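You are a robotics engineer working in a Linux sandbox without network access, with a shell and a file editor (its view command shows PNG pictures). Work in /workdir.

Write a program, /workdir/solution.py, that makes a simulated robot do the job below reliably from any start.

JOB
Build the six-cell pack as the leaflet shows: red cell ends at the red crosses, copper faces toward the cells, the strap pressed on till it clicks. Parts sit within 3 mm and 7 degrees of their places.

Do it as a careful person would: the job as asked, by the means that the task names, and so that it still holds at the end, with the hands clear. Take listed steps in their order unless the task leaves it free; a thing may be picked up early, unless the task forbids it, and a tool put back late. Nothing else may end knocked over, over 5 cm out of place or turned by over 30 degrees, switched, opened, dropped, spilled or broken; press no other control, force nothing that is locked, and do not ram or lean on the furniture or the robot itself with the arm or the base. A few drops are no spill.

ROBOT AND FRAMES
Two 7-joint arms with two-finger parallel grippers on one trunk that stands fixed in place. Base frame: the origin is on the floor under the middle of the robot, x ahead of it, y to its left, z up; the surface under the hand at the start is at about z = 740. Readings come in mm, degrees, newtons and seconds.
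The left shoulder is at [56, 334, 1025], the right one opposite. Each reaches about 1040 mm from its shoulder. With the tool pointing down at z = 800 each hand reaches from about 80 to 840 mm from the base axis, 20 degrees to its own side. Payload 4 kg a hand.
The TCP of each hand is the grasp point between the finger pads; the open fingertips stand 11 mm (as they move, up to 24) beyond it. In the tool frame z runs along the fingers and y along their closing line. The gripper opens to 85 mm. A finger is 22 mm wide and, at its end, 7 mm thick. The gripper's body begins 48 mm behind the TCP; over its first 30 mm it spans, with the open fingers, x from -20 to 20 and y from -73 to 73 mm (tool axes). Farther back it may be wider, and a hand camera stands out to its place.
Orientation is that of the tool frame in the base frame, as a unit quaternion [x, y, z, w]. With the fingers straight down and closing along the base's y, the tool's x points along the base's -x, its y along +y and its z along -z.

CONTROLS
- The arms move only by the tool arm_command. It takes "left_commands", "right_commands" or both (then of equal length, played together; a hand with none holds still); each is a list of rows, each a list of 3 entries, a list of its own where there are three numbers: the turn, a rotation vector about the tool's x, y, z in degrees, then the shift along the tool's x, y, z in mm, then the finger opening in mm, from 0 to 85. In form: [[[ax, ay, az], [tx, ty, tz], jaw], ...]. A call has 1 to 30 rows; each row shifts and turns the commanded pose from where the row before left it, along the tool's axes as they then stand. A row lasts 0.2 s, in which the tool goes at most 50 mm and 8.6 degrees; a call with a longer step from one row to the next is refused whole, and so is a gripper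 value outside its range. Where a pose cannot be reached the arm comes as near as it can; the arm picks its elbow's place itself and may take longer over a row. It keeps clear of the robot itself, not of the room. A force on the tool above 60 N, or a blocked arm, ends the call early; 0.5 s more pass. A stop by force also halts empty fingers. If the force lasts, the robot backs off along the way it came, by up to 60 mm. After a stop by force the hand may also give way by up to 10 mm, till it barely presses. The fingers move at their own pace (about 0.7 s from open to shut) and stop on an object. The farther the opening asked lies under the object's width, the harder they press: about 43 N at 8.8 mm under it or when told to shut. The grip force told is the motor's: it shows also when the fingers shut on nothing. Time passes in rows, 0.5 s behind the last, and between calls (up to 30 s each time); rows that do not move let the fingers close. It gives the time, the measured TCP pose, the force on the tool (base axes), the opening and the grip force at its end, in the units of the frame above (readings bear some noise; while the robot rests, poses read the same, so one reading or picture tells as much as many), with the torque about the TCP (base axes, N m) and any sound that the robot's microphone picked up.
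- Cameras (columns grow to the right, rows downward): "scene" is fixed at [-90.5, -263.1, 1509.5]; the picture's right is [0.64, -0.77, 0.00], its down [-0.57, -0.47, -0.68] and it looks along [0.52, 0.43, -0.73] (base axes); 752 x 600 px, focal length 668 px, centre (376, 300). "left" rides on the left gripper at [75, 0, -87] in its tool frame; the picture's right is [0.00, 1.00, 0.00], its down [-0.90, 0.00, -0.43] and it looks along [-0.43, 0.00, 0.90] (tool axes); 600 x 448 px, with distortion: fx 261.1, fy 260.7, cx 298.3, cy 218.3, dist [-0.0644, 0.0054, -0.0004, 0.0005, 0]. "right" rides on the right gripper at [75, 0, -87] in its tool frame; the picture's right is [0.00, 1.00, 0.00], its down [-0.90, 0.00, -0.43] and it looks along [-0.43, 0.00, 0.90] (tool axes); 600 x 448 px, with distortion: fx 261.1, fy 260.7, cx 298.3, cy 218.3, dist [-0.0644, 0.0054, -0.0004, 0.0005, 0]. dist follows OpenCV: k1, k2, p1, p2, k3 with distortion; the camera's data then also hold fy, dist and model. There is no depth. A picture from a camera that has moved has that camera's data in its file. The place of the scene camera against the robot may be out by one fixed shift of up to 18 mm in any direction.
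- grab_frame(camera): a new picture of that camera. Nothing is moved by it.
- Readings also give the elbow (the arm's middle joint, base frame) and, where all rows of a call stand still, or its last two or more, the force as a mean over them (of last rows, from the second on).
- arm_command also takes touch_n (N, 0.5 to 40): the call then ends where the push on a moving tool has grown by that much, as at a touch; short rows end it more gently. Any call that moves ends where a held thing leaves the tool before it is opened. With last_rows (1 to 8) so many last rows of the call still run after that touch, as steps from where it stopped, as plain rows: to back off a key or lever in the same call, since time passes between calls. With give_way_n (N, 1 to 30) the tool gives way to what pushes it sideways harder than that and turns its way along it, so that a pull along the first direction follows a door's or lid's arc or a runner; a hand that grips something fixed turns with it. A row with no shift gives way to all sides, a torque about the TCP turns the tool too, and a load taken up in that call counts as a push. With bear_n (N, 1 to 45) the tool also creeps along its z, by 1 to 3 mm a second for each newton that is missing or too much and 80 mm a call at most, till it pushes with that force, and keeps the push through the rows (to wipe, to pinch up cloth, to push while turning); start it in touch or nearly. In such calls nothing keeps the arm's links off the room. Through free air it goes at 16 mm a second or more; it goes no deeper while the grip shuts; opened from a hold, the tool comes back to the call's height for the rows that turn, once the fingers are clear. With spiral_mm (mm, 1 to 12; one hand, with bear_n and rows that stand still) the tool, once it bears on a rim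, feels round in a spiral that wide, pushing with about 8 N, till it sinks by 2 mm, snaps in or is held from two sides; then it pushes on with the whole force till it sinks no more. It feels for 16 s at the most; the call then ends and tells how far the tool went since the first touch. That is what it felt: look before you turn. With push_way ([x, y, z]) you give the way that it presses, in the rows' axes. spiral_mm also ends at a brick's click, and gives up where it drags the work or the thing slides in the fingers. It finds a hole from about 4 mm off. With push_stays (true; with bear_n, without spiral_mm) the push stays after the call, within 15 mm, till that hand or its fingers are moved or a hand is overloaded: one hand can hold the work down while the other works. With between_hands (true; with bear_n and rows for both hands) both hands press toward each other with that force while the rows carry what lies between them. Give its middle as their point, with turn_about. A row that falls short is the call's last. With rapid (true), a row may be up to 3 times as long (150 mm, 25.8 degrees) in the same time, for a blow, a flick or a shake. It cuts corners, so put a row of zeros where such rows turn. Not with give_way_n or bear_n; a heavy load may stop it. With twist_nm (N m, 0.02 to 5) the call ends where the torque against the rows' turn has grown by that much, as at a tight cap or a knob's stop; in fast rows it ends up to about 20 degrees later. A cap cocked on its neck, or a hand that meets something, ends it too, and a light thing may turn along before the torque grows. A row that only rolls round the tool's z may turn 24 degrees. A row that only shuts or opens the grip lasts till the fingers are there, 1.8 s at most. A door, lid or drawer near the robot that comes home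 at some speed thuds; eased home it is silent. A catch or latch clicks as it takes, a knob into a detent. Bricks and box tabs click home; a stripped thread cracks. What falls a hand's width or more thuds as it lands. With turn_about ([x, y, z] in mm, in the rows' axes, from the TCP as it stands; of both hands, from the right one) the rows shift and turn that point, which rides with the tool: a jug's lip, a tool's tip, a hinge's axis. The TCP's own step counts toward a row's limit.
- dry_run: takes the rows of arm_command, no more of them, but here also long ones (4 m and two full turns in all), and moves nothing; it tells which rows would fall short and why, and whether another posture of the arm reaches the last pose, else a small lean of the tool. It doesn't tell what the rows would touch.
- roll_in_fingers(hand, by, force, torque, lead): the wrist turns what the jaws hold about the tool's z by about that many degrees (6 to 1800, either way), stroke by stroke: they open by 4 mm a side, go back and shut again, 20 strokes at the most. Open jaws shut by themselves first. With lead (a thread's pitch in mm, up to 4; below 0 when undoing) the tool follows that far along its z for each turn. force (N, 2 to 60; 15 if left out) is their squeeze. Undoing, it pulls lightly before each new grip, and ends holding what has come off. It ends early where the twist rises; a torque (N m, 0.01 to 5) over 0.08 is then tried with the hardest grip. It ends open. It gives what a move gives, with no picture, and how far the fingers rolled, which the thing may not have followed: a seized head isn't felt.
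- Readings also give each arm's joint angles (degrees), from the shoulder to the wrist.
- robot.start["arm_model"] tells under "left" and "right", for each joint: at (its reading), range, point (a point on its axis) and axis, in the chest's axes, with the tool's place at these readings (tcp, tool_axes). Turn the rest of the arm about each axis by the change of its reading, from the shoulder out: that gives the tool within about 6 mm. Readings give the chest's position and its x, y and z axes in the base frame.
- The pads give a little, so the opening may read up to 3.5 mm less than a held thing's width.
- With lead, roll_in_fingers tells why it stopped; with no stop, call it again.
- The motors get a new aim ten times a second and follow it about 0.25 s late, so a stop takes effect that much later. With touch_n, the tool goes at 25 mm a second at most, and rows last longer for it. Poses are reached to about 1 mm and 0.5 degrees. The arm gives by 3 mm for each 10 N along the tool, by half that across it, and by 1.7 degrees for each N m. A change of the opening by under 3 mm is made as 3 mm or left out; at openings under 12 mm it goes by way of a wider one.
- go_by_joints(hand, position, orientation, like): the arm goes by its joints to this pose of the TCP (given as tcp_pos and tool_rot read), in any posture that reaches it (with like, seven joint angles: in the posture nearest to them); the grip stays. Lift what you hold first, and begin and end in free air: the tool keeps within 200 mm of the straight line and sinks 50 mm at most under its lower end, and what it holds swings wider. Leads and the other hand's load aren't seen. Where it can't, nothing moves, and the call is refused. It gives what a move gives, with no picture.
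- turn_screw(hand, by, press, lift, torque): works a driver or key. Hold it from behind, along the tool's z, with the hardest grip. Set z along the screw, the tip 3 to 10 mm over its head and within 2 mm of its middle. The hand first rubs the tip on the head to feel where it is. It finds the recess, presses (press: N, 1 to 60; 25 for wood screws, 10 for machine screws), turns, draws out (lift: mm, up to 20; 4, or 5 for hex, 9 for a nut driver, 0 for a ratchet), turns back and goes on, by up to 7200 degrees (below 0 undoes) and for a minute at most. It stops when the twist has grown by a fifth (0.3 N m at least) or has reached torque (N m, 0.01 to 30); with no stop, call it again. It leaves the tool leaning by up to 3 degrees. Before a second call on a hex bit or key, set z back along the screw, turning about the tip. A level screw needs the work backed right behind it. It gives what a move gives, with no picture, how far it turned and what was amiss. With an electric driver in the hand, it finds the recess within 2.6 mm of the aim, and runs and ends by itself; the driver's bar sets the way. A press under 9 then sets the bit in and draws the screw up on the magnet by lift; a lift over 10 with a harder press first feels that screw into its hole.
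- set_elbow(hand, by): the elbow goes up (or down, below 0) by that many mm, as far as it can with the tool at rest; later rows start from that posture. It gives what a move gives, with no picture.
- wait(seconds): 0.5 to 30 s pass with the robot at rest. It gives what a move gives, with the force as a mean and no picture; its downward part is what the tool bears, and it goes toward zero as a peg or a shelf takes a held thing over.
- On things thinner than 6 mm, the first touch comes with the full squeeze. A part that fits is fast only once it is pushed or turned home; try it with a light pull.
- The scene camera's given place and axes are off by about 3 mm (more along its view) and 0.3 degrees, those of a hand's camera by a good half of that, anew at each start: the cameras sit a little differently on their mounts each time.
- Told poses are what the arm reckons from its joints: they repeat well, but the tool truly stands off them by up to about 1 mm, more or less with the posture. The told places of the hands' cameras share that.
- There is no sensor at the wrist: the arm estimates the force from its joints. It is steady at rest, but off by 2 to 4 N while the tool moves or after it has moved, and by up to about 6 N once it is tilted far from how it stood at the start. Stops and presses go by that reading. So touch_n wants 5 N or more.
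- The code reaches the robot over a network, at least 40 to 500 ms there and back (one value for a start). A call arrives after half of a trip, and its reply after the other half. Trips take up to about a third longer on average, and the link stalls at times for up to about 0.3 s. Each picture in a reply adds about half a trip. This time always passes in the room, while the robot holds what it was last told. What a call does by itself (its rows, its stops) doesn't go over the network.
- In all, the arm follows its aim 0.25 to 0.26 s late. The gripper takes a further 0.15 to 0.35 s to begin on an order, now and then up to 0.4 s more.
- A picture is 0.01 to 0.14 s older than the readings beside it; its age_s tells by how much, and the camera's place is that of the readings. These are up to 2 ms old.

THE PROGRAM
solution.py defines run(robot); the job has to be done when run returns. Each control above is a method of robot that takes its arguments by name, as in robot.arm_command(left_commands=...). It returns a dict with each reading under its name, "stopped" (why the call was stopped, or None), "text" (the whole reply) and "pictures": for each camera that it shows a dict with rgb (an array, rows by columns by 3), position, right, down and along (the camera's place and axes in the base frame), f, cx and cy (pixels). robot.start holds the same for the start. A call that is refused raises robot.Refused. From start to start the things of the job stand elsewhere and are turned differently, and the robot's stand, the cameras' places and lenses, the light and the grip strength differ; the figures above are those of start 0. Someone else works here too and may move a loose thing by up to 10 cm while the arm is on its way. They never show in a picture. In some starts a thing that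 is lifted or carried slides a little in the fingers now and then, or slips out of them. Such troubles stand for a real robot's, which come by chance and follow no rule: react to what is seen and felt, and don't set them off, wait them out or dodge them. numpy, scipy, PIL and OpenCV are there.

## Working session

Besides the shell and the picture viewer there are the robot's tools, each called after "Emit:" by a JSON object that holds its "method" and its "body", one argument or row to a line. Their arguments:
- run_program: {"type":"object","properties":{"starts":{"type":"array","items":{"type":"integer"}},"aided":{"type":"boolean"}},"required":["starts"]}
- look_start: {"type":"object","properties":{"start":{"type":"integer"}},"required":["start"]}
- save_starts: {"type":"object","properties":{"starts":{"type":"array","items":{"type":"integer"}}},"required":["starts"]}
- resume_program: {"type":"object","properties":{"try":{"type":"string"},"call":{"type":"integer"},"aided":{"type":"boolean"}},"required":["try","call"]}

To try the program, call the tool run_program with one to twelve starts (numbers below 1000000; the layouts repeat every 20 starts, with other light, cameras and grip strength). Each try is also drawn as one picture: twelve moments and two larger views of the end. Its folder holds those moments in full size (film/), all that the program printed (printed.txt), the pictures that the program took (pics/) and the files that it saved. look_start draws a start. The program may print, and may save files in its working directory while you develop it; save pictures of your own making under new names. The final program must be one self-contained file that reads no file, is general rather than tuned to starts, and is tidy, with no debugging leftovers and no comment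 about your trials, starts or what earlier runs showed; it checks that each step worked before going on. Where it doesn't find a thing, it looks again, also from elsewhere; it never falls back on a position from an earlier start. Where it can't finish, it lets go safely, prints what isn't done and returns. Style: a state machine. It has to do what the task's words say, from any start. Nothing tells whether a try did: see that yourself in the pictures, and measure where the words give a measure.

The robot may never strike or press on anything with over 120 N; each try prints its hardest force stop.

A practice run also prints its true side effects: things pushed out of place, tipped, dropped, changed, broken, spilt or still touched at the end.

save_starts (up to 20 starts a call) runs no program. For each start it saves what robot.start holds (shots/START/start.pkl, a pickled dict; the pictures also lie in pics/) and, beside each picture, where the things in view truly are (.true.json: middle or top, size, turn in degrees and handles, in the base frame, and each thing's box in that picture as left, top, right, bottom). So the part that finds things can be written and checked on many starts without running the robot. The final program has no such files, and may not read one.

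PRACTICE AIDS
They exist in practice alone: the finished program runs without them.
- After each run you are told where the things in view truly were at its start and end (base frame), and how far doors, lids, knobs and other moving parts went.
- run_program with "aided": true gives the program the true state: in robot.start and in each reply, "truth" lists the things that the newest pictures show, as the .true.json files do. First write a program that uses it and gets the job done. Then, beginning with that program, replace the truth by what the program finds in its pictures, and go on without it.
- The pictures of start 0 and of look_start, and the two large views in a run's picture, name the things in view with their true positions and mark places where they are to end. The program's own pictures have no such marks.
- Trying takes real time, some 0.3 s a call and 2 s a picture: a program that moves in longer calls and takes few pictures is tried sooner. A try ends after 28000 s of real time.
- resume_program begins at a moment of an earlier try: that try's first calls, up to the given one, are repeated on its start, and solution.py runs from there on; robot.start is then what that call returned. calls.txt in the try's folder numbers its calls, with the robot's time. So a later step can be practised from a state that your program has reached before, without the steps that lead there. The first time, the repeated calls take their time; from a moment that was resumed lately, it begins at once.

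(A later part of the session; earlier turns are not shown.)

View /workdir/w/scenes1.png

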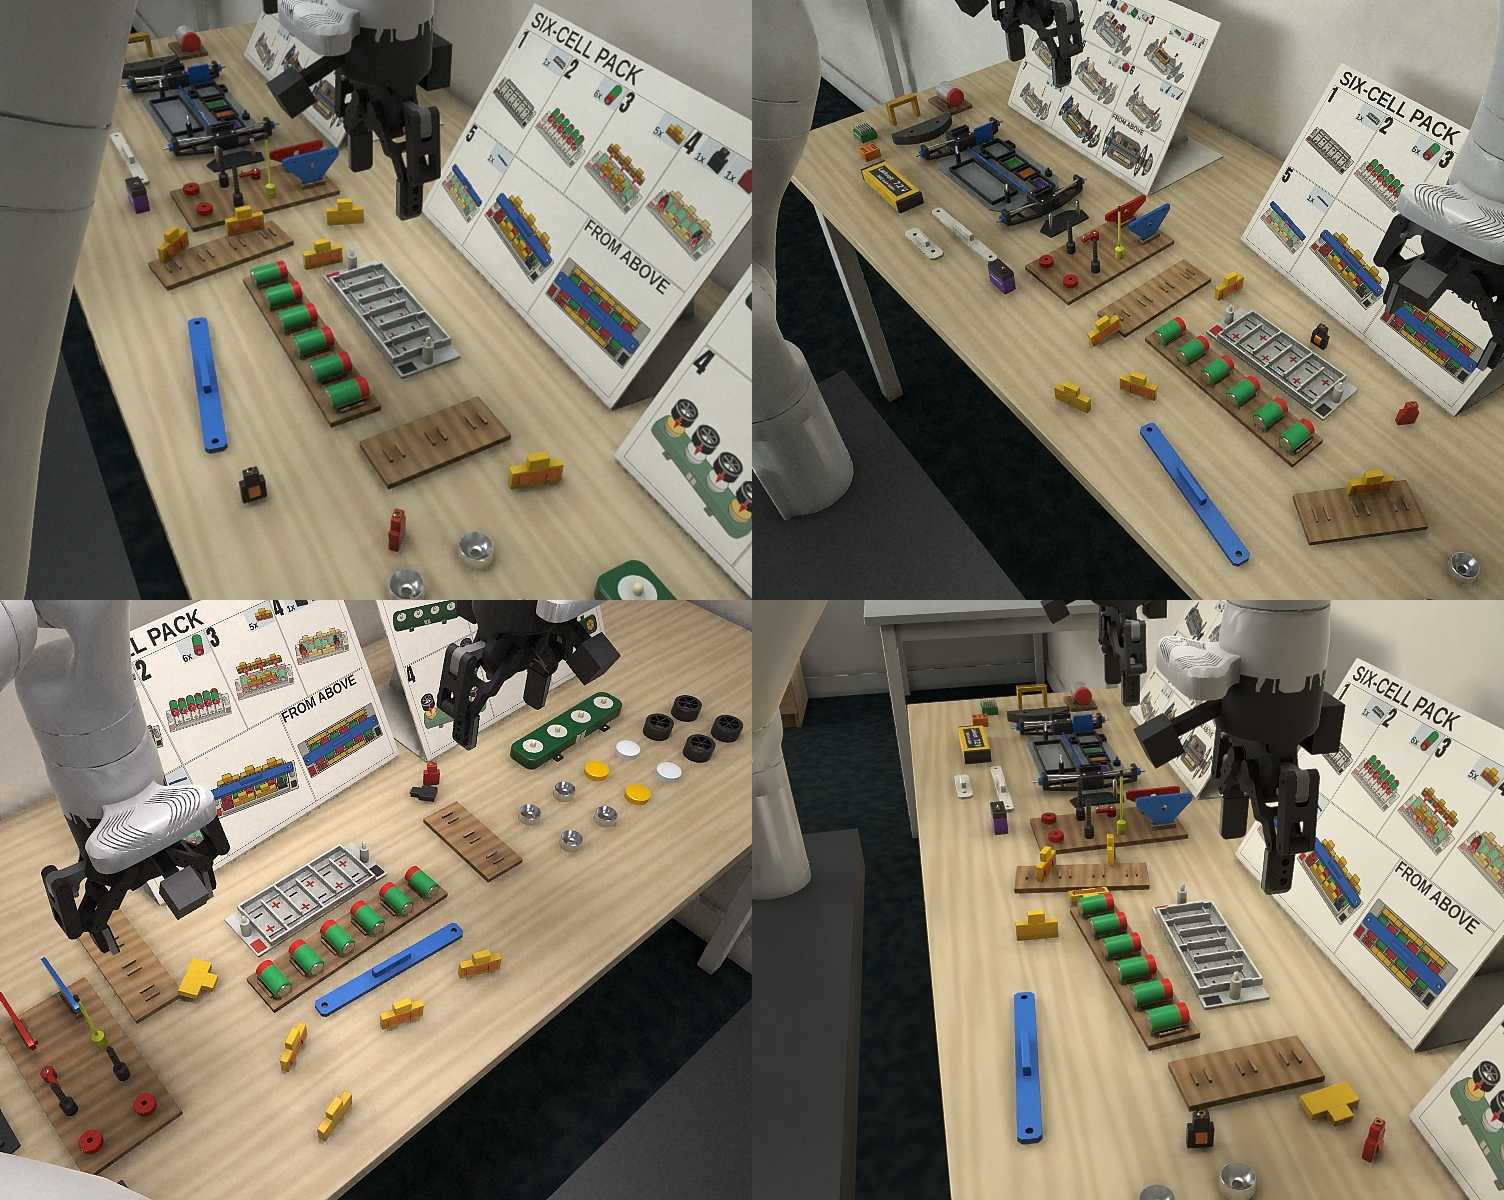

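```bash
cd /workdir; cat > w/lib0.py <<'EOF'
import math, pickle, json
import numpy as np, cv2
from scipy.spatial.transform import Rotation as Rot
def Rz(a): return Rot.from_euler('z',a,degrees=True).as_matrix()
def Ry(a): return Rot.from_euler('y',a,degrees=True).as_matrix()
def Rx(a): return Rot.from_euler('x',a,degrees=True).as_matrix()
DOWN=np.diag([-1.,1,-1])
CAM=np.array([75.,0,-87])
class B:
    def __init__(s,robot):
        s.r=robot; s.last=robot.start; s.jaw={'left':85,'right':85}; s.n=0
    def pose(s,h): return np.array(s.last[h+'_tcp_pos'],float),Rot.from_quat(s.last[h+'_tool_rot']).as_matrix()
    def rows(s,h,way,step=45,turn=8):
        p,R=s.pose(h); rows=[]
        for w in way:
            p1,R1=np.array(w[0],float),w[1]
            if len(w)>2: s.jaw[h]=w[2]
            rv=Rot.from_matrix(R.T@R1).as_rotvec()
            n=max(1,math.ceil(np.linalg.norm(p1-p)/step),math.ceil(np.degrees(np.linalg.norm(rv))/turn))
            d=(p1-p)/n
            for i in range(n):
                rows.append([list(np.degrees(rv/n)),list(R.T@d),s.jaw[h]])
                R=R@Rot.from_rotvec(rv/n).as_matrix()
            p=p1
        return rows
    def go(s,h,*way,step=45,turn=8,**k):
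        rows=s.rows(h,way,step,turn)
        for i in range(0,len(rows),30):
            s.last=s.r.arm_command(**{h+'_commands':rows[i:i+30]},**k)
            if s.last['stopped']: print('STOP',s.last['stopped']); break
        return s.last
    def grip(s,h,w):
        s.jaw[h]=w
        s.last=s.r.arm_command(**{h+'_commands':[[[0,0,0],[0,0,0],w]]}); return s.last
    def shot(s,cam,name):
        r=s.r.grab_frame(camera=cam)
        pickle.dump(r,open(name+'.pkl','wb'))
        return r
EOF
cat w/lib0.py > solution.py; cat >> solution.py <<'EOF'
def run(robot):
    b=B(robot)
    print([x for x in dir(robot)])
    r=b.go('right',([470,-10,900],DOWN))
    print(r['text']); print(r.keys(), r['pictures'].keys())
    r=b.shot('right','a0'); print(r['text']); print(r.keys()); print(json.dumps(r.get('truth')))
    r=b.go('right',([540,-10,840],DOWN@Ry(20)))
    print(r['text'])
    b.shot('right','a1')
    r=b.go('right',([520,-10,810],DOWN)); b.shot('right','a2')
    r=b.go('right',([420,-10,830],DOWN)); b.shot('right','a3')
    r=b.go('right',([500,-10,950],DOWN))
    for i,(y,z) in enumerate([(100,940),(0,940),(-120,940),(-120,850),(0,850),(100,850)]):
        r=b.go('right',([590 if z>900 else 560,y,z-20],Ry(-35)@DOWN)); b.shot('right','l%d'%i)
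    print(r['text'])
    print(robot.dry_run(right_commands=[[[0,0,170],[0,0,0],85]]))
EOF
```

```text
(no output)
```

Emit:
{"method": "run_program", "body": {
  "starts": [0],
  "aided": true
}}

```text
start 0: the program ran to its end; ended at 19 s after 22 calls; force stops 0; side effects: none; picture: runs/003_start0/film.png
truly, at the start (base frame, mm): green cell middle [420.0, 109.0, 759.0], turned -90.0 degrees; green cell middle [420.0, 63.0, 759.0], turned -90.0 degrees; green cell middle [420.0, 17.0, 759.0], turned -90.0 degrees; green cell middle [419.0, -29.0, 759.0], turned -90.0 degrees; green cell middle [419.0, -75.0, 759.0], turned -90.0 degrees; green cell middle [419.0, -118.0, 759.0], turned -90.0 degrees; cell link middle [292.0, 211.0, 758.0], turned -134.0 degrees; cell link middle [504.0, 136.0, 745.0], turned 37.0 degrees; cell link middle [280.0, 93.0, 758.0], turned 68.0 degrees; cell link middle [649.0, 251.0, 758.0], turned 158.0 degrees; cell link middle [267.0, -73.0, 758.0], turned 144.0 degrees; red terminal middle [274.0, -199.0, 759.0], turned 94.0 degrees; black terminal middle [235.0, 105.0, 759.0], turned 70.0 degrees; cell strap middle [340.0, 0.0, 749.0], turned -81.0 degrees; tall blue damper stay middle [550.0, 291.0, 774.0], turned -90.0 degrees; short red damper stay middle [550.0, 347.0, 767.0], turned -90.0 degrees
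truly, at the end (base frame, mm): green cell middle [420.0, 109.0, 759.0], turned -90.0 degrees; green cell middle [420.0, 63.0, 759.0], turned -90.0 degrees; green cell middle [420.0, 17.0, 759.0], turned -90.0 degrees; green cell middle [419.0, -29.0, 759.0], turned -90.0 degrees; green cell middle [419.0, -75.0, 759.0], turned -90.0 degrees; green cell middle [419.0, -118.0, 759.0], turned -90.0 degrees; cell link middle [292.0, 211.0, 758.0], turned -134.0 degrees; cell link middle [504.0, 136.0, 745.0], turned 37.0 degrees; cell link middle [280.0, 93.0, 758.0], turned 68.0 degrees; cell link middle [649.0, 251.0, 758.0], turned 158.0 degrees; cell link middle [267.0, -73.0, 758.0], turned 144.0 degrees; red terminal middle [274.0, -199.0, 759.0], turned 94.0 degrees; black terminal middle [235.0, 105.0, 759.0], turned 70.0 degrees; cell strap middle [340.0, 0.0, 749.0], turned -81.0 degrees; cell cradle middle [512.0, -10.0, 759.0], turned -90.0 degrees; link board middle [473.0, 186.0, 746.0], turned -89.0 degrees
w a turn about the tool's z of: [350.0, -100.0]
chest position: [0.1, 0.0, 1024.8]
chest axes: [[1.0, 0.0, 0.0], [0.0, 1.0, 0.0], [0.0, 0.0, 1.0]]
{'stopped': None, 'text': 'every row is in reach', 'every row is in reach': '', 'truth': [{'name': 'green cell', 'centre': [420.0, 109.0, 759.0], 'size': [23.0, 43.0, 23.0], 'yaw': -90.0, 'tilt': 10, 'foot_top_z': [746.0, 773.0]}, {'name': 'green cell', 'centre': [420.0, 63.0, 759.0], 'size': [23.0, 43.0, 23.0], 'yaw': -90.0, 'tilt': 10, 'foot_top_z': [746.0, 773.0]}, {'name': 'green cell', 'centre': [420.0, 17.0, 759.0], 'size': [23.0, 43.0, 23.0], 'yaw': -90.0, 'tilt': 10, 'foot_top_z': [746.0, 773.0]}, {'name': 'green cell', 'centre': [419.0, -29.0, 759.0], 'size': [23.0, 43.0, 23.0], 'yaw': -90.0, 'tilt':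 10, 'foot_top_z': [746.0, 773.0]}, {'name': 'green cell', 'centre': [419.0, -75.0, 759.0], 'size': [23.0, 43.0, 23.0], 'yaw': -90.0, 'tilt': 10, 'foot_top_z': [746.0, 773.0]}, {'name': 'green cell', 'centre': [419.0, -118.0, 759.0], 'size': [23.0, 43.0, 23.0], 'yaw': -90.0, 'tilt': 10, 'foot_top_z': [746.0, 773.0]}, {'name': 'cell link', 'centre': [292.0, 211.0, 758.0], 'size': [50.0, 11.0, 36.0], 'yaw': -134.0, 'tilt': 0, 'foot_top_z': [740.0, 776.0]}, {'name': 'cell link', 'centre': [504.0, 136.0, 745.0], 'size': [50.0, 11.0, 36.0], 'yaw': 37.0, 'tilt': 95, 'foot_top_z': [738.0, 753.0]}, {'name': 'cell link', 'centre': [280.0, 93.0, 758.0], 'size': [50.0, 11.0, 36.0], 'yaw': 68.0, 'tilt': 0, 'foot_top_z': [740.0, 776.0]}, {'name': 'cell link', 'centre': [649.0, 251.0, 758.0], 'size': [50.0, 11.0, 36.0], 'yaw': 158.0, 'tilt': 0, 'foot_top_z': [740.0, 776.0]}, {'name': 'cell link', 'centre': [267.0, -73.0, 758.0], 'size': [50.0, 11.0, 36.0], 'yaw': 144.0, 'tilt': 0, 'foot_top_z': [740.0, 776.0]}, {'name': 'red terminal', 'centre': [274.0, -199.0, 759.0], 'size': [23.0, 11.0, 38.0], 'yaw': 94.0, 'tilt': 0, 'foot_top_z': [740.0, 778.0]}, {'name': 'black terminal', 'centre': [235.0, 105.0, 759.0], 'size': [23.0, 11.0, 38.0], 'yaw': 70.0, 'tilt': 0, 'foot_top_z': [740.0, 778.0]}, {'name': 'cell strap', 'centre': [340.0, 0.0, 749.0], 'size': [204.0, 22.0, 19.0], 'yaw': -81.0, 'tilt': 0, 'foot_top_z': [740.0, 759.0]}, {'name': 'cell cradle', 'centre': [512.0, -10.0, 759.0], 'size': [204.0, 74.0, 38.0], 'yaw': -90.0, 'tilt': 0, 'foot_top_z': [740.0, 778.0]}, {'name': 'link board', 'centre': [473.0, 186.0, 746.0], 'size': [60.0, 176.0, 12.0], 'yaw': -89.0, 'tilt': 0, 'foot_top_z': [740.0, 752.0]}], 'pictures': {}}
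```

```bash
cd /workdir/runs/003_start0; ls . pics; cat calls.txt | cut -c1-200; cut -c1-300 printed.txt | head -70; cd /workdir; cat > w/mont.py <<'EOF'
import sys,cv2,numpy as np,pickle
def load(f):
    if f.endswith('.pkl'):
        r=pickle.load(open(f,'rb')); p=list(r['pictures'].values())[0] if 'pictures' in r else r; return p['rgb'][:,:,::-1].copy()
    return cv2.imread(f)
def mont(out,ims,cols=2,sc=1,rot=False):
    ims=[cv2.rotate(i,cv2.ROTATE_180) if rot else i for i in ims]
    ims=[cv2.resize(i,None,fx=sc,fy=sc,interpolation=cv2.INTER_CUBIC if sc>1 else cv2.INTER_AREA) for i in ims]
    h=max(i.shape[0] for i in ims); w=max(i.shape[1] for i in ims)
    rows=-(-len(ims)//cols); M=np.zeros((rows*h,cols*w,3),np.uint8)
    for k,i in enumerate(ims): M[k//cols*h:k//cols*h+i.shape[0],k%cols*w:k%cols*w+i.shape[1]]=i
    cv2.imwrite(out,M)
if __name__=='__main__':
    out,cols,sc,rot=sys.argv[1],int(sys.argv[2]),float(sys.argv[3]),int(sys.argv[4])
    mont(out,[load(f) for f in sys.argv[5:]],cols,sc,rot)
EOF
python3 w/mont.py w/m.png 3 1 1 runs/003_start0/l?.pkl;  python3 w/mont.py w/m2.png 2 1.4 1 runs/003_start0/a?.pkl
```

```text
.:
a0.pkl
a1.pkl
a2.pkl
a3.pkl
calls.txt
film
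film.png
l0.pkl
l1.pkl
l2.pkl
l3.pkl
l4.pkl
l5.pkl
pics
printed.txt
solution.py

pics:
000_left.json
000_left.png
000_right.json
000_right.png
000_scene.json
000_scene.png
002_right.json
002_right.png
004_right.json
004_right.png
006_right.json
006_right.png
009_right.json
009_right.png
012_right.json
012_right.png
015_right.json
015_right.png
017_right.json
017_right.png
019_right.json
019_right.png
022_right.json
022_right.png
024_right.json
024_right.png
1 1.6 s arm_command
2 1.7 s grab_frame
3 3.2 s arm_command
4 3.5 s grab_frame
5 4.8 s arm_command
6 4.9 s grab_frame
7 6.5 s arm_command
8 6.5 s grab_frame
9 8.8 s arm_command
10 10.4 s arm_command
11 10.5 s grab_frame
12 12.5 s arm_command
13 12.6 s grab_frame
14 14.0 s arm_command
15 14.1 s grab_frame
16 16.3 s arm_command
17 16.4 s grab_frame
18 17.7 s arm_command
19 17.8 s grab_frame
20 19.1 s arm_command
21 19.2 s grab_frame
22 19.4 s dry_run
['Refused', '__class__', '__delattr__', '__dict__', '__dir__', '__doc__', '__eq__', '__firstlineno__', '__format__', '__ge__', '__getattr__', '__getattribute__', '__getstate__', '__gt__', '__hash__', '__init__', '__init_subclass__', '__le__', '__lt__', '__module__', '__ne__', '__new__', '__reduce__'
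clock: 1.6
left_tcp_pos: [513.0, 360.8, 1067.9]
left_tool_rot: [0.0, 1.0, 0.001, 0.001]
left_force: [-0.3, 0.8, -0.3]
left_wrist_torque: [-0.12, -0.01, -0.01]
left_gripper_width: 85.1
left_grip_force: 0.1
left_joint angles: [-43.5, 38.7, -77.8, 76.5, 37.9, 93.0, 151.4]
left_elbow: [240.0, 515.1, 1357.0]
right_tcp_pos: [469.5, -9.5, 900.2]
right_tool_rot: [-0.001, 1.0, -0.001, 0.0]
right_force: [0.1, 0.5, 0.6]
right_wrist_torque: [-0.08, -0.17, -0.06]
right_gripper_width: 85.1
right_grip_force: 0.0
right_joint angles: [26.6, 37.8, -19.3, 83.1, 13.4, 61.6, 131.5]
right_elbow: [291.0, -220.0, 1359.0]
right joints allow a turn about the tool's z of: [360.0, -80.0]
chest position: [-0.0, 0.0, 1024.8]
chest axes: [[1.0, 0.0, 0.0001], [0.0, 1.0, 0.0], [-0.0001, 0.0, 1.0]]
dict_keys(['stopped', 'text', 'clock', 'left_tcp_pos', 'left_tool_rot', 'left_force', 'left_wrist_torque', 'left_gripper_width', 'left_grip_force', 'left_joint angles', 'left_elbow', 'right_tcp_pos', 'right_tool_rot', 'right_force', 'right_wrist_torque', 'right_gripper_width', 'right_grip_force', 'r
taken
dict_keys(['stopped', 'text', 'taken', 'truth', 'pictures'])
[{"name": "green cell", "centre": [420.0, 109.0, 759.0], "size": [23.0, 43.0, 23.0], "yaw": -90.0, "tilt": 10, "foot_top_z": [746.0, 773.0]}, {"name": "green cell", "centre": [420.0, 63.0, 759.0], "size": [23.0, 43.0, 23.0], "yaw": -90.0, "tilt": 10, "foot_top_z": [746.0, 773.0]}, {"name": "green ce
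clock: 3.2
left_tcp_pos: [513.3, 360.9, 1067.9]
left_tool_rot: [0.0, 1.0, 0.001, 0.001]
left_force: [0.4, 0.4, -2.6]
left_wrist_torque: [-0.08, 0.05, -0.06]
left_gripper_width: 85.1
left_grip_force: 0.2
left_joint angles: [-43.5, 38.7, -77.8, 76.5, 37.9, 93.0, 151.4]
left_elbow: [240.0, 515.1, 1357.0]
right_tcp_pos: [540.5, -10.3, 839.8]
right_tool_rot: [-0.001, 0.985, 0.002, -0.173]
right_force: [1.0, 0.5, 1.2]
right_wrist_torque: [-0.03, -0.06, 0.14]
right_gripper_width: 85.1
right_grip_force: 0.1
right_joint angles: [21.4, 62.9, -21.3, 46.4, 7.7, 89.4, 144.6]
right_elbow: [410.0, -199.1, 1219.0]
right joints allow a turn about the tool's z of: [350.0, -40.0]
chest position: [0.1, 0.0, 1024.8]
chest axes: [[1.0, 0.0, 0.0], [0.0, 1.0, 0.0], [0.0, 0.0, 1.0]]
clock: 19.1
left_tcp_pos: [513.2, 360.9, 1067.9]
left_tool_rot: [0.0, 1.0, 0.001, 0.001]
left_force: [0.3, 1.3, -1.3]
left_wrist_torque: [-0.2, 0.07, -0.13]
left_gripper_width: 85.1
left_grip_force: 0.0
left_joint angles: [-43.5, 38.7, -77.8, 76.6, 37.9, 93.0, 151.4]
left_elbow: [240.2, 515.0, 1356.9]
right_tcp_pos: [560.2, 99.8, 831.3]
right_tool_rot: [0.002, 0.955, 0.002, 0.298]
right_force: [-0.9, -0.5, -0.2]
right_wrist_torque: [-0.04, -0.45, 0.11]
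right_gripper_width: 85.1
right_grip_force: 0.0
right_joint angles: [55.0, 48.0, 3.6, 86.4, 48.9, 33.1, 87.7]
right_elbow: [244.0, -77.1, 1306.0]
right joints allow a turn about the tool's z of: [350.0, -100.0]
chest position: [0.1, 0.0, 1024.8]
chest axes: [[1.0, 0.0, 0.0], [0.0, 1.0, 0.0], [0.0, 0.0, 1.0]]
{'stopped': None, 'text': 'every row is in reach', 'every row is in reach': '', 'truth': [{'name': 'green cell', 'centre': [420.0, 109.0, 759.0], 'size': [23.0, 43.0, 23.0], 'yaw': -90.0, 'tilt': 10, 'foot_top_z': [746.0, 773.0]}, {'name': 'green cell', 'centre': [420.0, 63.0, 759.0], 'size': [23.0,
```

View /workdir/w/m.png

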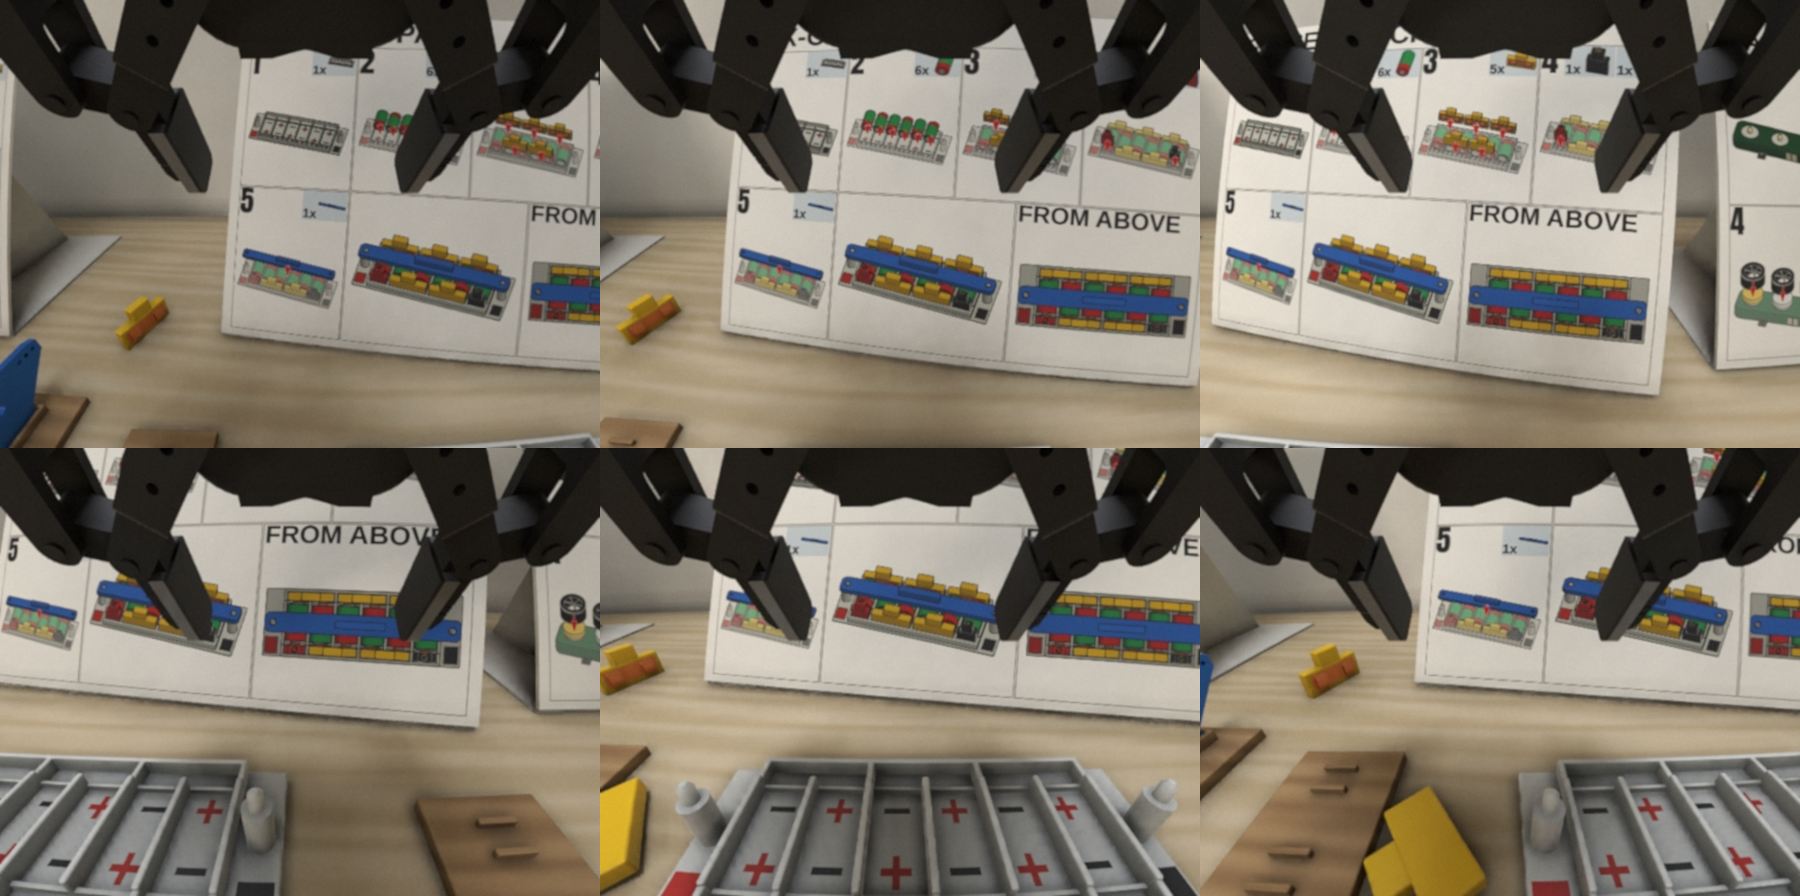

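View /workdir/w/m2.png

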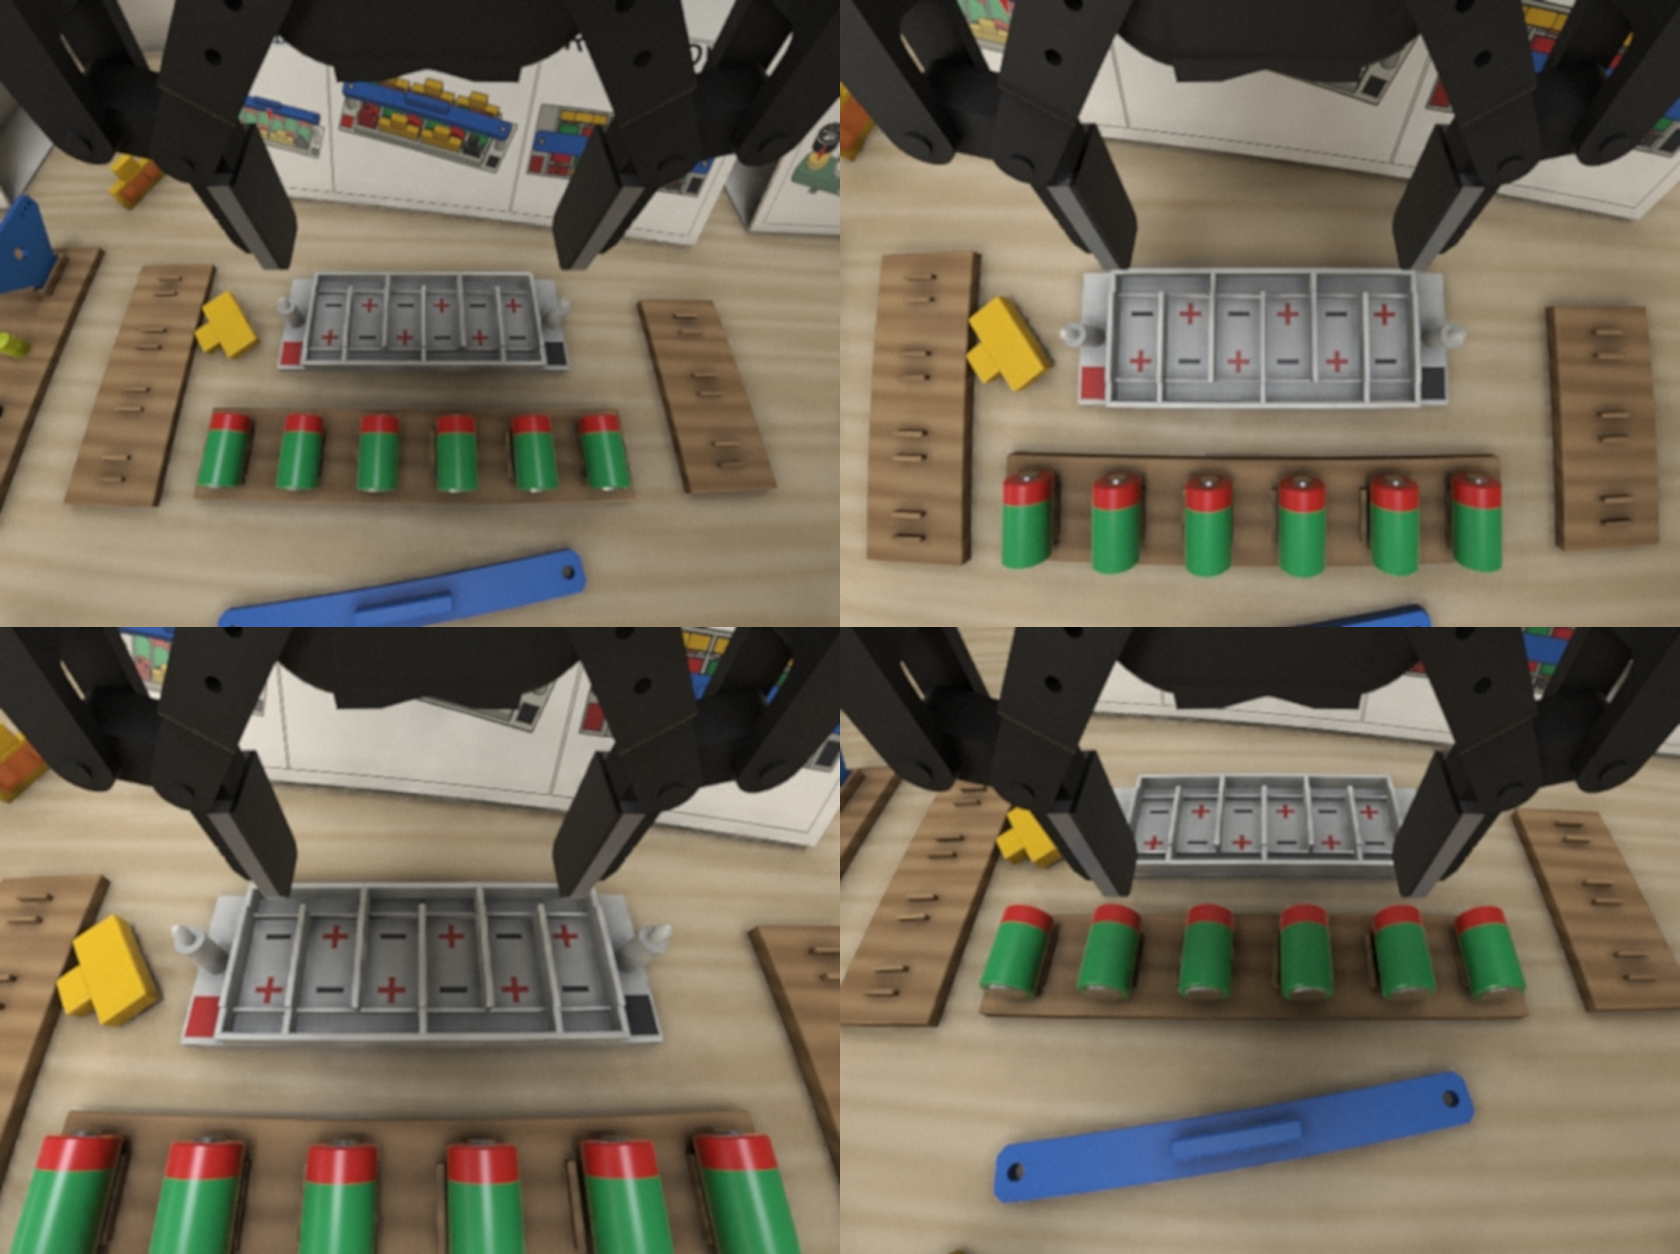

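View /workdir/runs/003_start0/film.png

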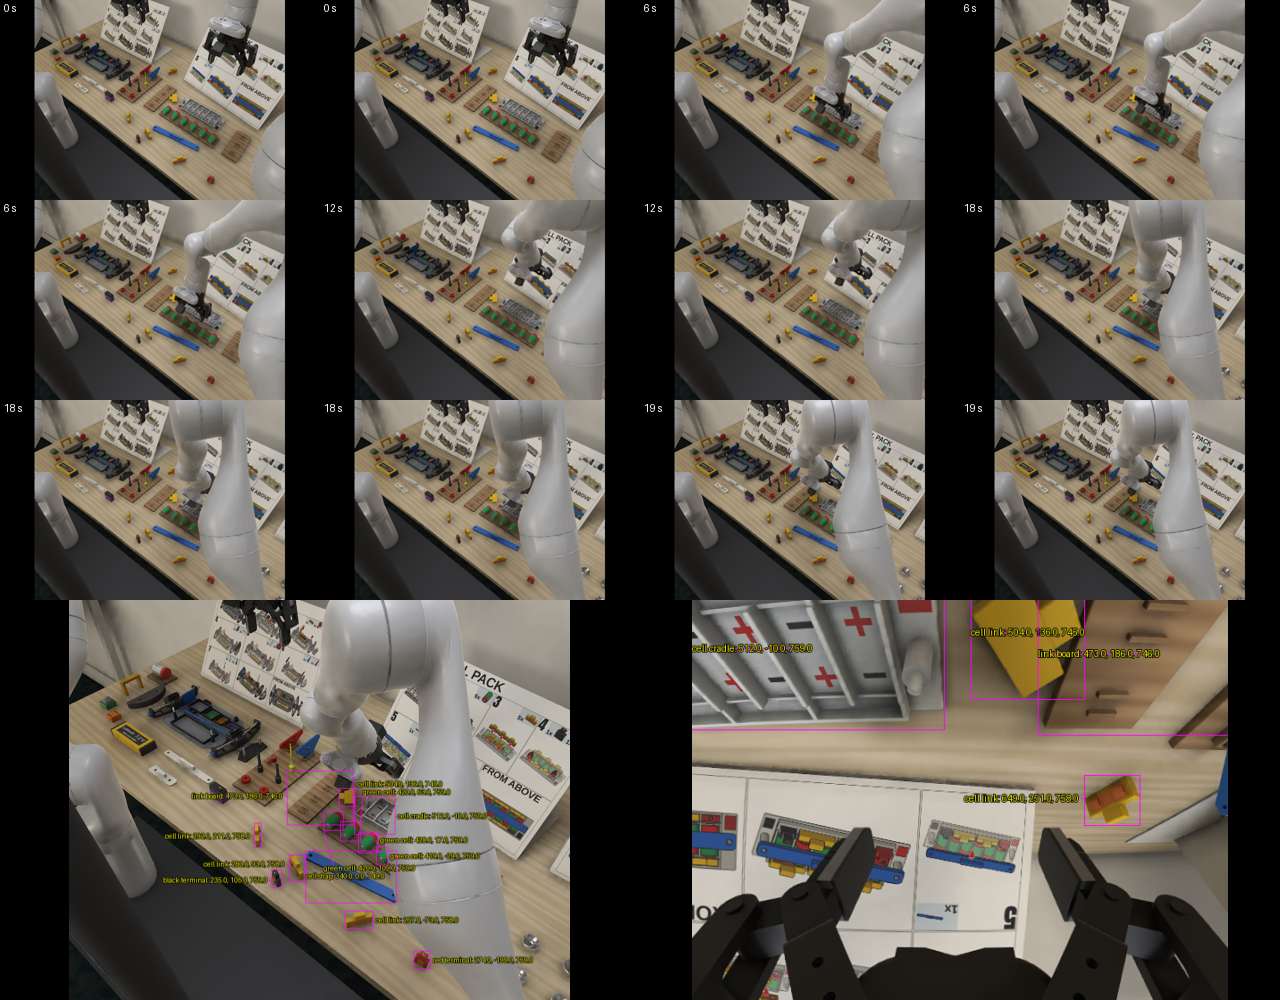

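```bash
cd /workdir; cat w/lib0.py > solution.py; cat >> solution.py <<'EOF'
AL=np.array([-.43,0,.903])
def aim(t,yaw,tilt,d):
    R=Rz(yaw)@Ry(-tilt)@DOWN
    look=R@np.array([-.2,0,.98])
    return np.array(t)-look*d-R@CAM,R
def run(robot):
    b=B(robot); n=0
    def see(name,t,yaw,tilt,d):
        nonlocal n
        p,R=aim(t,yaw,tilt,d)
        p0,R0=b.pose('right')
        up=max(p0[2],p[2],850)
        b.go('right',([p0[0],p0[1],up],R0),([p[0],p[1],up],R),(p,R),(p,R),(p,R))
        r=b.r.grab_frame(camera='right'); r['state']={k:v for k,v in b.last.items() if k not in('truth','text')}
        pickle.dump(r,open('%s_%02d.pkl'%(name,n),'wb')); n+=1
        print(name,np.round(p),b.last['right_tcp_pos'],b.last['right_joint angles'])
    # look at the other hand
    b.go('right',([480,100,1000],Rz(90)@Ry(-60)@DOWN)); b.shot('right','hand0')
    b.go('right',([450,-10,950],DOWN))
    for yaw,tilt,d,y in [(0,-10,170,-10),(0,-10,160,50),(0,-10,160,-70),(0,25,170,-10),(0,-25,190,-10),(45,0,170,-10),(90,0,170,-10),(90,-10,160,50),(90,25,170,-60),(-45,0,170,-10),(-90,0,170,-10),(-90,25,170,50)]:
        see('cr',[512,y,745],yaw,tilt,d)
    b.go('right',([450,-10,900],DOWN))
    for yaw,tilt,d in [(-126+180,30,150),(54,-10,160),(144,25,160),(234,30,150)]:
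        see('link',[267,-73,758],yaw,tilt,d)
    for yaw,tilt,d in [(184,30,150),(94,25,150),(4,30,150),(4,-10,150)]:
        see('red',[274,-199,758],yaw,tilt,d)
    for yaw,tilt,d in [(-20,30,150),(70,25,150),(160,30,150)]:
        see('blk',[235,105,758],yaw,tilt,d)
    for yaw,tilt,d,y in [(90,20,160,-80),(9,-10,170,0),(9,35,160,0),(9,-10,140,80)]:
        see('strap',[340-y*.16,y,745],yaw,tilt,d)
    for yaw,tilt,d in [(0,-10,150),(0,30,150),(90,0,150)]:
        see('cell',[419,-75,759],yaw,tilt,d)
    b.go('right',([400,-100,950],DOWN))
    for w in (85,70,55,43,30,20,11,0):
        b.grip('right',w); b.shot('right','jaw%02d'%w); print(w,b.last['right_gripper_width'],b.last['clock'])
EOF
```

```text
(no output)
```

Emit:
{"method": "run_program", "body": {
  "starts": [0]
}}

```text
start 0: the program ran to its end; ended at 105 s after 81 calls; force stops 0; side effects: none; picture: runs/004_start0/film.png
truly, at the start (base frame, mm): green cell middle [420.0, 109.0, 759.0], turned -90.0 degrees; green cell middle [420.0, 63.0, 759.0], turned -90.0 degrees; green cell middle [420.0, 17.0, 759.0], turned -90.0 degrees; green cell middle [419.0, -29.0, 759.0], turned -90.0 degrees; green cell middle [419.0, -75.0, 759.0], turned -90.0 degrees; green cell middle [419.0, -118.0, 759.0], turned -90.0 degrees; cell link middle [292.0, 211.0, 758.0], turned -134.0 degrees; cell link middle [504.0, 136.0, 745.0], turned 37.0 degrees; cell link middle [280.0, 93.0, 758.0], turned 68.0 degrees; cell link middle [649.0, 251.0, 758.0], turned 158.0 degrees; cell link middle [267.0, -73.0, 758.0], turned 144.0 degrees; red terminal middle [274.0, -199.0, 759.0], turned 94.0 degrees; black terminal middle [235.0, 105.0, 759.0], turned 70.0 degrees; cell strap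 middle [340.0, 0.0, 749.0], turned -81.0 degrees; tall blue damper stay middle [550.0, 291.0, 774.0], turned -90.0 degrees; short red damper stay middle [550.0, 347.0, 767.0], turned -90.0 degrees
truly, at the end (base frame, mm): green cell middle [420.0, 109.0, 759.0], turned -90.0 degrees; green cell middle [420.0, 63.0, 759.0], turned -90.0 degrees; green cell middle [420.0, 17.0, 759.0], turned -90.0 degrees; green cell middle [419.0, -29.0, 759.0], turned -90.0 degrees; green cell middle [419.0, -75.0, 759.0], turned -90.0 degrees; green cell middle [419.0, -118.0, 759.0], turned -90.0 degrees; cell link middle [292.0, 211.0, 758.0], turned -134.0 degrees; cell link middle [504.0, 136.0, 745.0], turned 37.0 degrees; cell link middle [280.0, 93.0, 758.0], turned 68.0 degrees; cell link middle [649.0, 251.0, 758.0], turned 158.0 degrees; cell link middle [267.0, -73.0, 758.0], turned 144.0 degrees; red terminal middle [274.0, -199.0, 759.0], turned 94.0 degrees; black terminal middle [235.0, 105.0, 759.0], turned 70.0 degrees; cell strap middle [340.0, 0.0, 749.0], turned -81.0 degrees; cell board middle [419.0, -4.0, 746.0], turned -90.0 degrees; terminal board middle [462.0, -205.0, 746.0], turned -90.0 degrees
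 834.] [515.9, -10.1, 835.1] [4.9, 66.0, -76.4, 101.3, 93.1, 78.9, 73.8]
cr [587. -10. 819.] [585.9, -9.8, 819.1] [21.5, 83.9, -78.9, 12.4, 63.3, 113.2, 142.9]
cr [541.  19. 825.] [540.8, 19.1, 824.2] [7.9, 76.0, -83.5, 68.9, 74.9, 89.2, 149.0]
cr [512.  31. 825.] [520.5, 27.0, 849.8] [10.7, 86.9, -108.6, 70.4, 93.2, 108.5, 175.5]
cr [512. 104. 806.] [520.9, 26.8, 850.0] [10.1, 85.4, -105.8, 70.4, 90.9, 106.3, 175.4]
cr [512. -56. 834.] [519.8, 18.5, 849.6] [8.5, 88.6, -111.4, 74.0, 94.5, 108.7, 175.6]
cr [541. -39. 825.] [541.0, -39.2, 824.1] [-0.2, 81.2, -94.0, 77.2, 82.5, 95.9, 57.1]
cr [512. -51. 825.] [511.9, -51.2, 824.2] [-3.0, 79.0, -92.1, 84.8, 79.2, 92.7, 7.9]
cr [512.  46. 834.] [512.4, 46.6, 834.2] [33.1, 75.0, -63.1, 41.3, 69.2, 108.0, 21.7]
link [272. -66. 832.] [272.2, -66.2, 901.2] [-6.7, 60.2, -110.1, 145.0, 87.7, 76.0, 86.9]
link [299. -29. 819.] [298.9, -28.5, 819.0] [10.1, 74.0, -88.4, 104.4, 66.0, 89.8, 120.9]
link [259. -67. 839.] [267.3, -58.9, 850.4] [6.4, 105.7, -134.1, 121.1, 76.0, 117.3, 175.3]
link [262. -80. 832.] [266.5, -59.5, 850.4] [6.5, 105.6, -133.9, 121.1, 75.8, 117.3, 175.5]
red [ 265. -200.  832.] [265.0, -60.4, 850.1] [6.4, 105.6, -133.9, 121.4, 75.6, 117.2, 175.2]
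red [ 273. -184.  831.] [273.2, -183.7, 832.1] [-28.5, 102.7, -129.8, 144.2, 73.4, 99.8, 158.8]
red [ 283. -198.  832.] [274.3, -184.4, 850.1] [-36.1, 89.4, -121.1, 145.0, 73.6, 83.7, 157.1]
red [ 329. -195.  809.] [328.0, -194.9, 808.5] [-23.7, 73.5, -90.8, 121.7, 65.2, 81.3, 88.2]
blk [243. 102. 832.] [243.1, 102.0, 831.5] [56.9, 53.5, -49.3, 96.1, 65.7, 80.3, 28.2]
blk [240. 119. 831.] [240.5, 119.2, 831.6] [24.4, 51.5, -67.0, 121.4, 93.4, 44.7, 100.9]
blk [227. 108. 832.] [232.7, 113.1, 850.2] [16.0, 99.8, -119.0, 111.1, 90.4, 92.4, 175.3]
strap [353. -63. 825.] [352.8, -64.0, 825.8] [-11.4, 97.3, -115.7, 124.6, 88.9, 96.8, 158.6]
strap [394.   8. 816.] [394.0, 8.4, 816.3] [6.5, 82.4, -94.8, 87.6, 72.5, 95.6, 93.2]
strap [335.  -1. 827.] [334.9, -0.5, 826.9] [25.2, 67.9, -79.8, 128.8, 99.5, 96.7, 36.5]
strap [382.  89. 786.] [381.6, 88.8, 785.6] [17.6, 82.3, -87.7, 77.2, 72.2, 90.4, 94.6]
cell [474. -75. 810.] [473.3, -75.0, 810.4] [-5.9, 80.6, -90.8, 85.0, 70.7, 93.4, 100.6]
cell [428. -75. 833.] [428.1, -75.1, 833.9] [3.2, 65.9, -82.1, 125.5, 98.5, 88.5, 51.0]
cell [419. -30. 819.] [419.4, -29.6, 818.1] [0.2, 77.7, -92.0, 98.1, 77.3, 90.1, 171.8]
85 85.1 95.3
70 70.4 96.6
55 55.3 98.2
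43 43.2 99.6
30 30.1 101.0
20 20.0 102.3
11 11.2 103.7
0 0.0 105.1
```

```bash
cd /workdir; R=runs/004_start0; ls $R | tr '\n' ' '; python3 w/mont.py w/m.png 3 1 1 $R/hand0.pkl $R/cr_0[0-4].pkl $R/cr_09.pkl $R/cr_1[01].pkl;  python3 w/mont.py w/m2.png 4 0.8 1 $R/link*.pkl $R/red*pkl $R/blk*pkl $R/strap*pkl $R/cell*25.pkl
```

```text
blk_20.pkl blk_21.pkl blk_22.pkl calls.txt cell_27.pkl cell_28.pkl cell_29.pkl cr_00.pkl cr_01.pkl cr_02.pkl cr_03.pkl cr_04.pkl cr_05.pkl cr_06.pkl cr_07.pkl cr_08.pkl cr_09.pkl cr_10.pkl cr_11.pkl film film.png hand0.pkl jaw00.pkl jaw11.pkl jaw20.pkl jaw30.pkl jaw43.pkl jaw55.pkl jaw70.pkl jaw85.pkl link_12.pkl link_13.pkl link_14.pkl link_15.pkl pics printed.txt red_16.pkl red_17.pkl red_18.pkl red_19.pkl solution.py strap_23.pkl strap_24.pkl strap_25.pkl strap_26.pkl Traceback (most recent call last):
  File "/workdir/w/mont.py", line 15, in <module>
    mont(out,[load(f) for f in sys.argv[5:]],cols,sc,rot)
              ~~~~^^^
  File "/workdir/w/mont.py", line 4, in load
    r=pickle.load(open(f,'rb')); p=list(r['pictures'].values())[0] if 'pictures' in r else r; return p['rgb'][:,:,::-1].copy()
                  ~~~~^^^^^^^^
FileNotFoundError: [Errno 2] No such file or directory: 'runs/004_start0/cell*25.pkl'
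```

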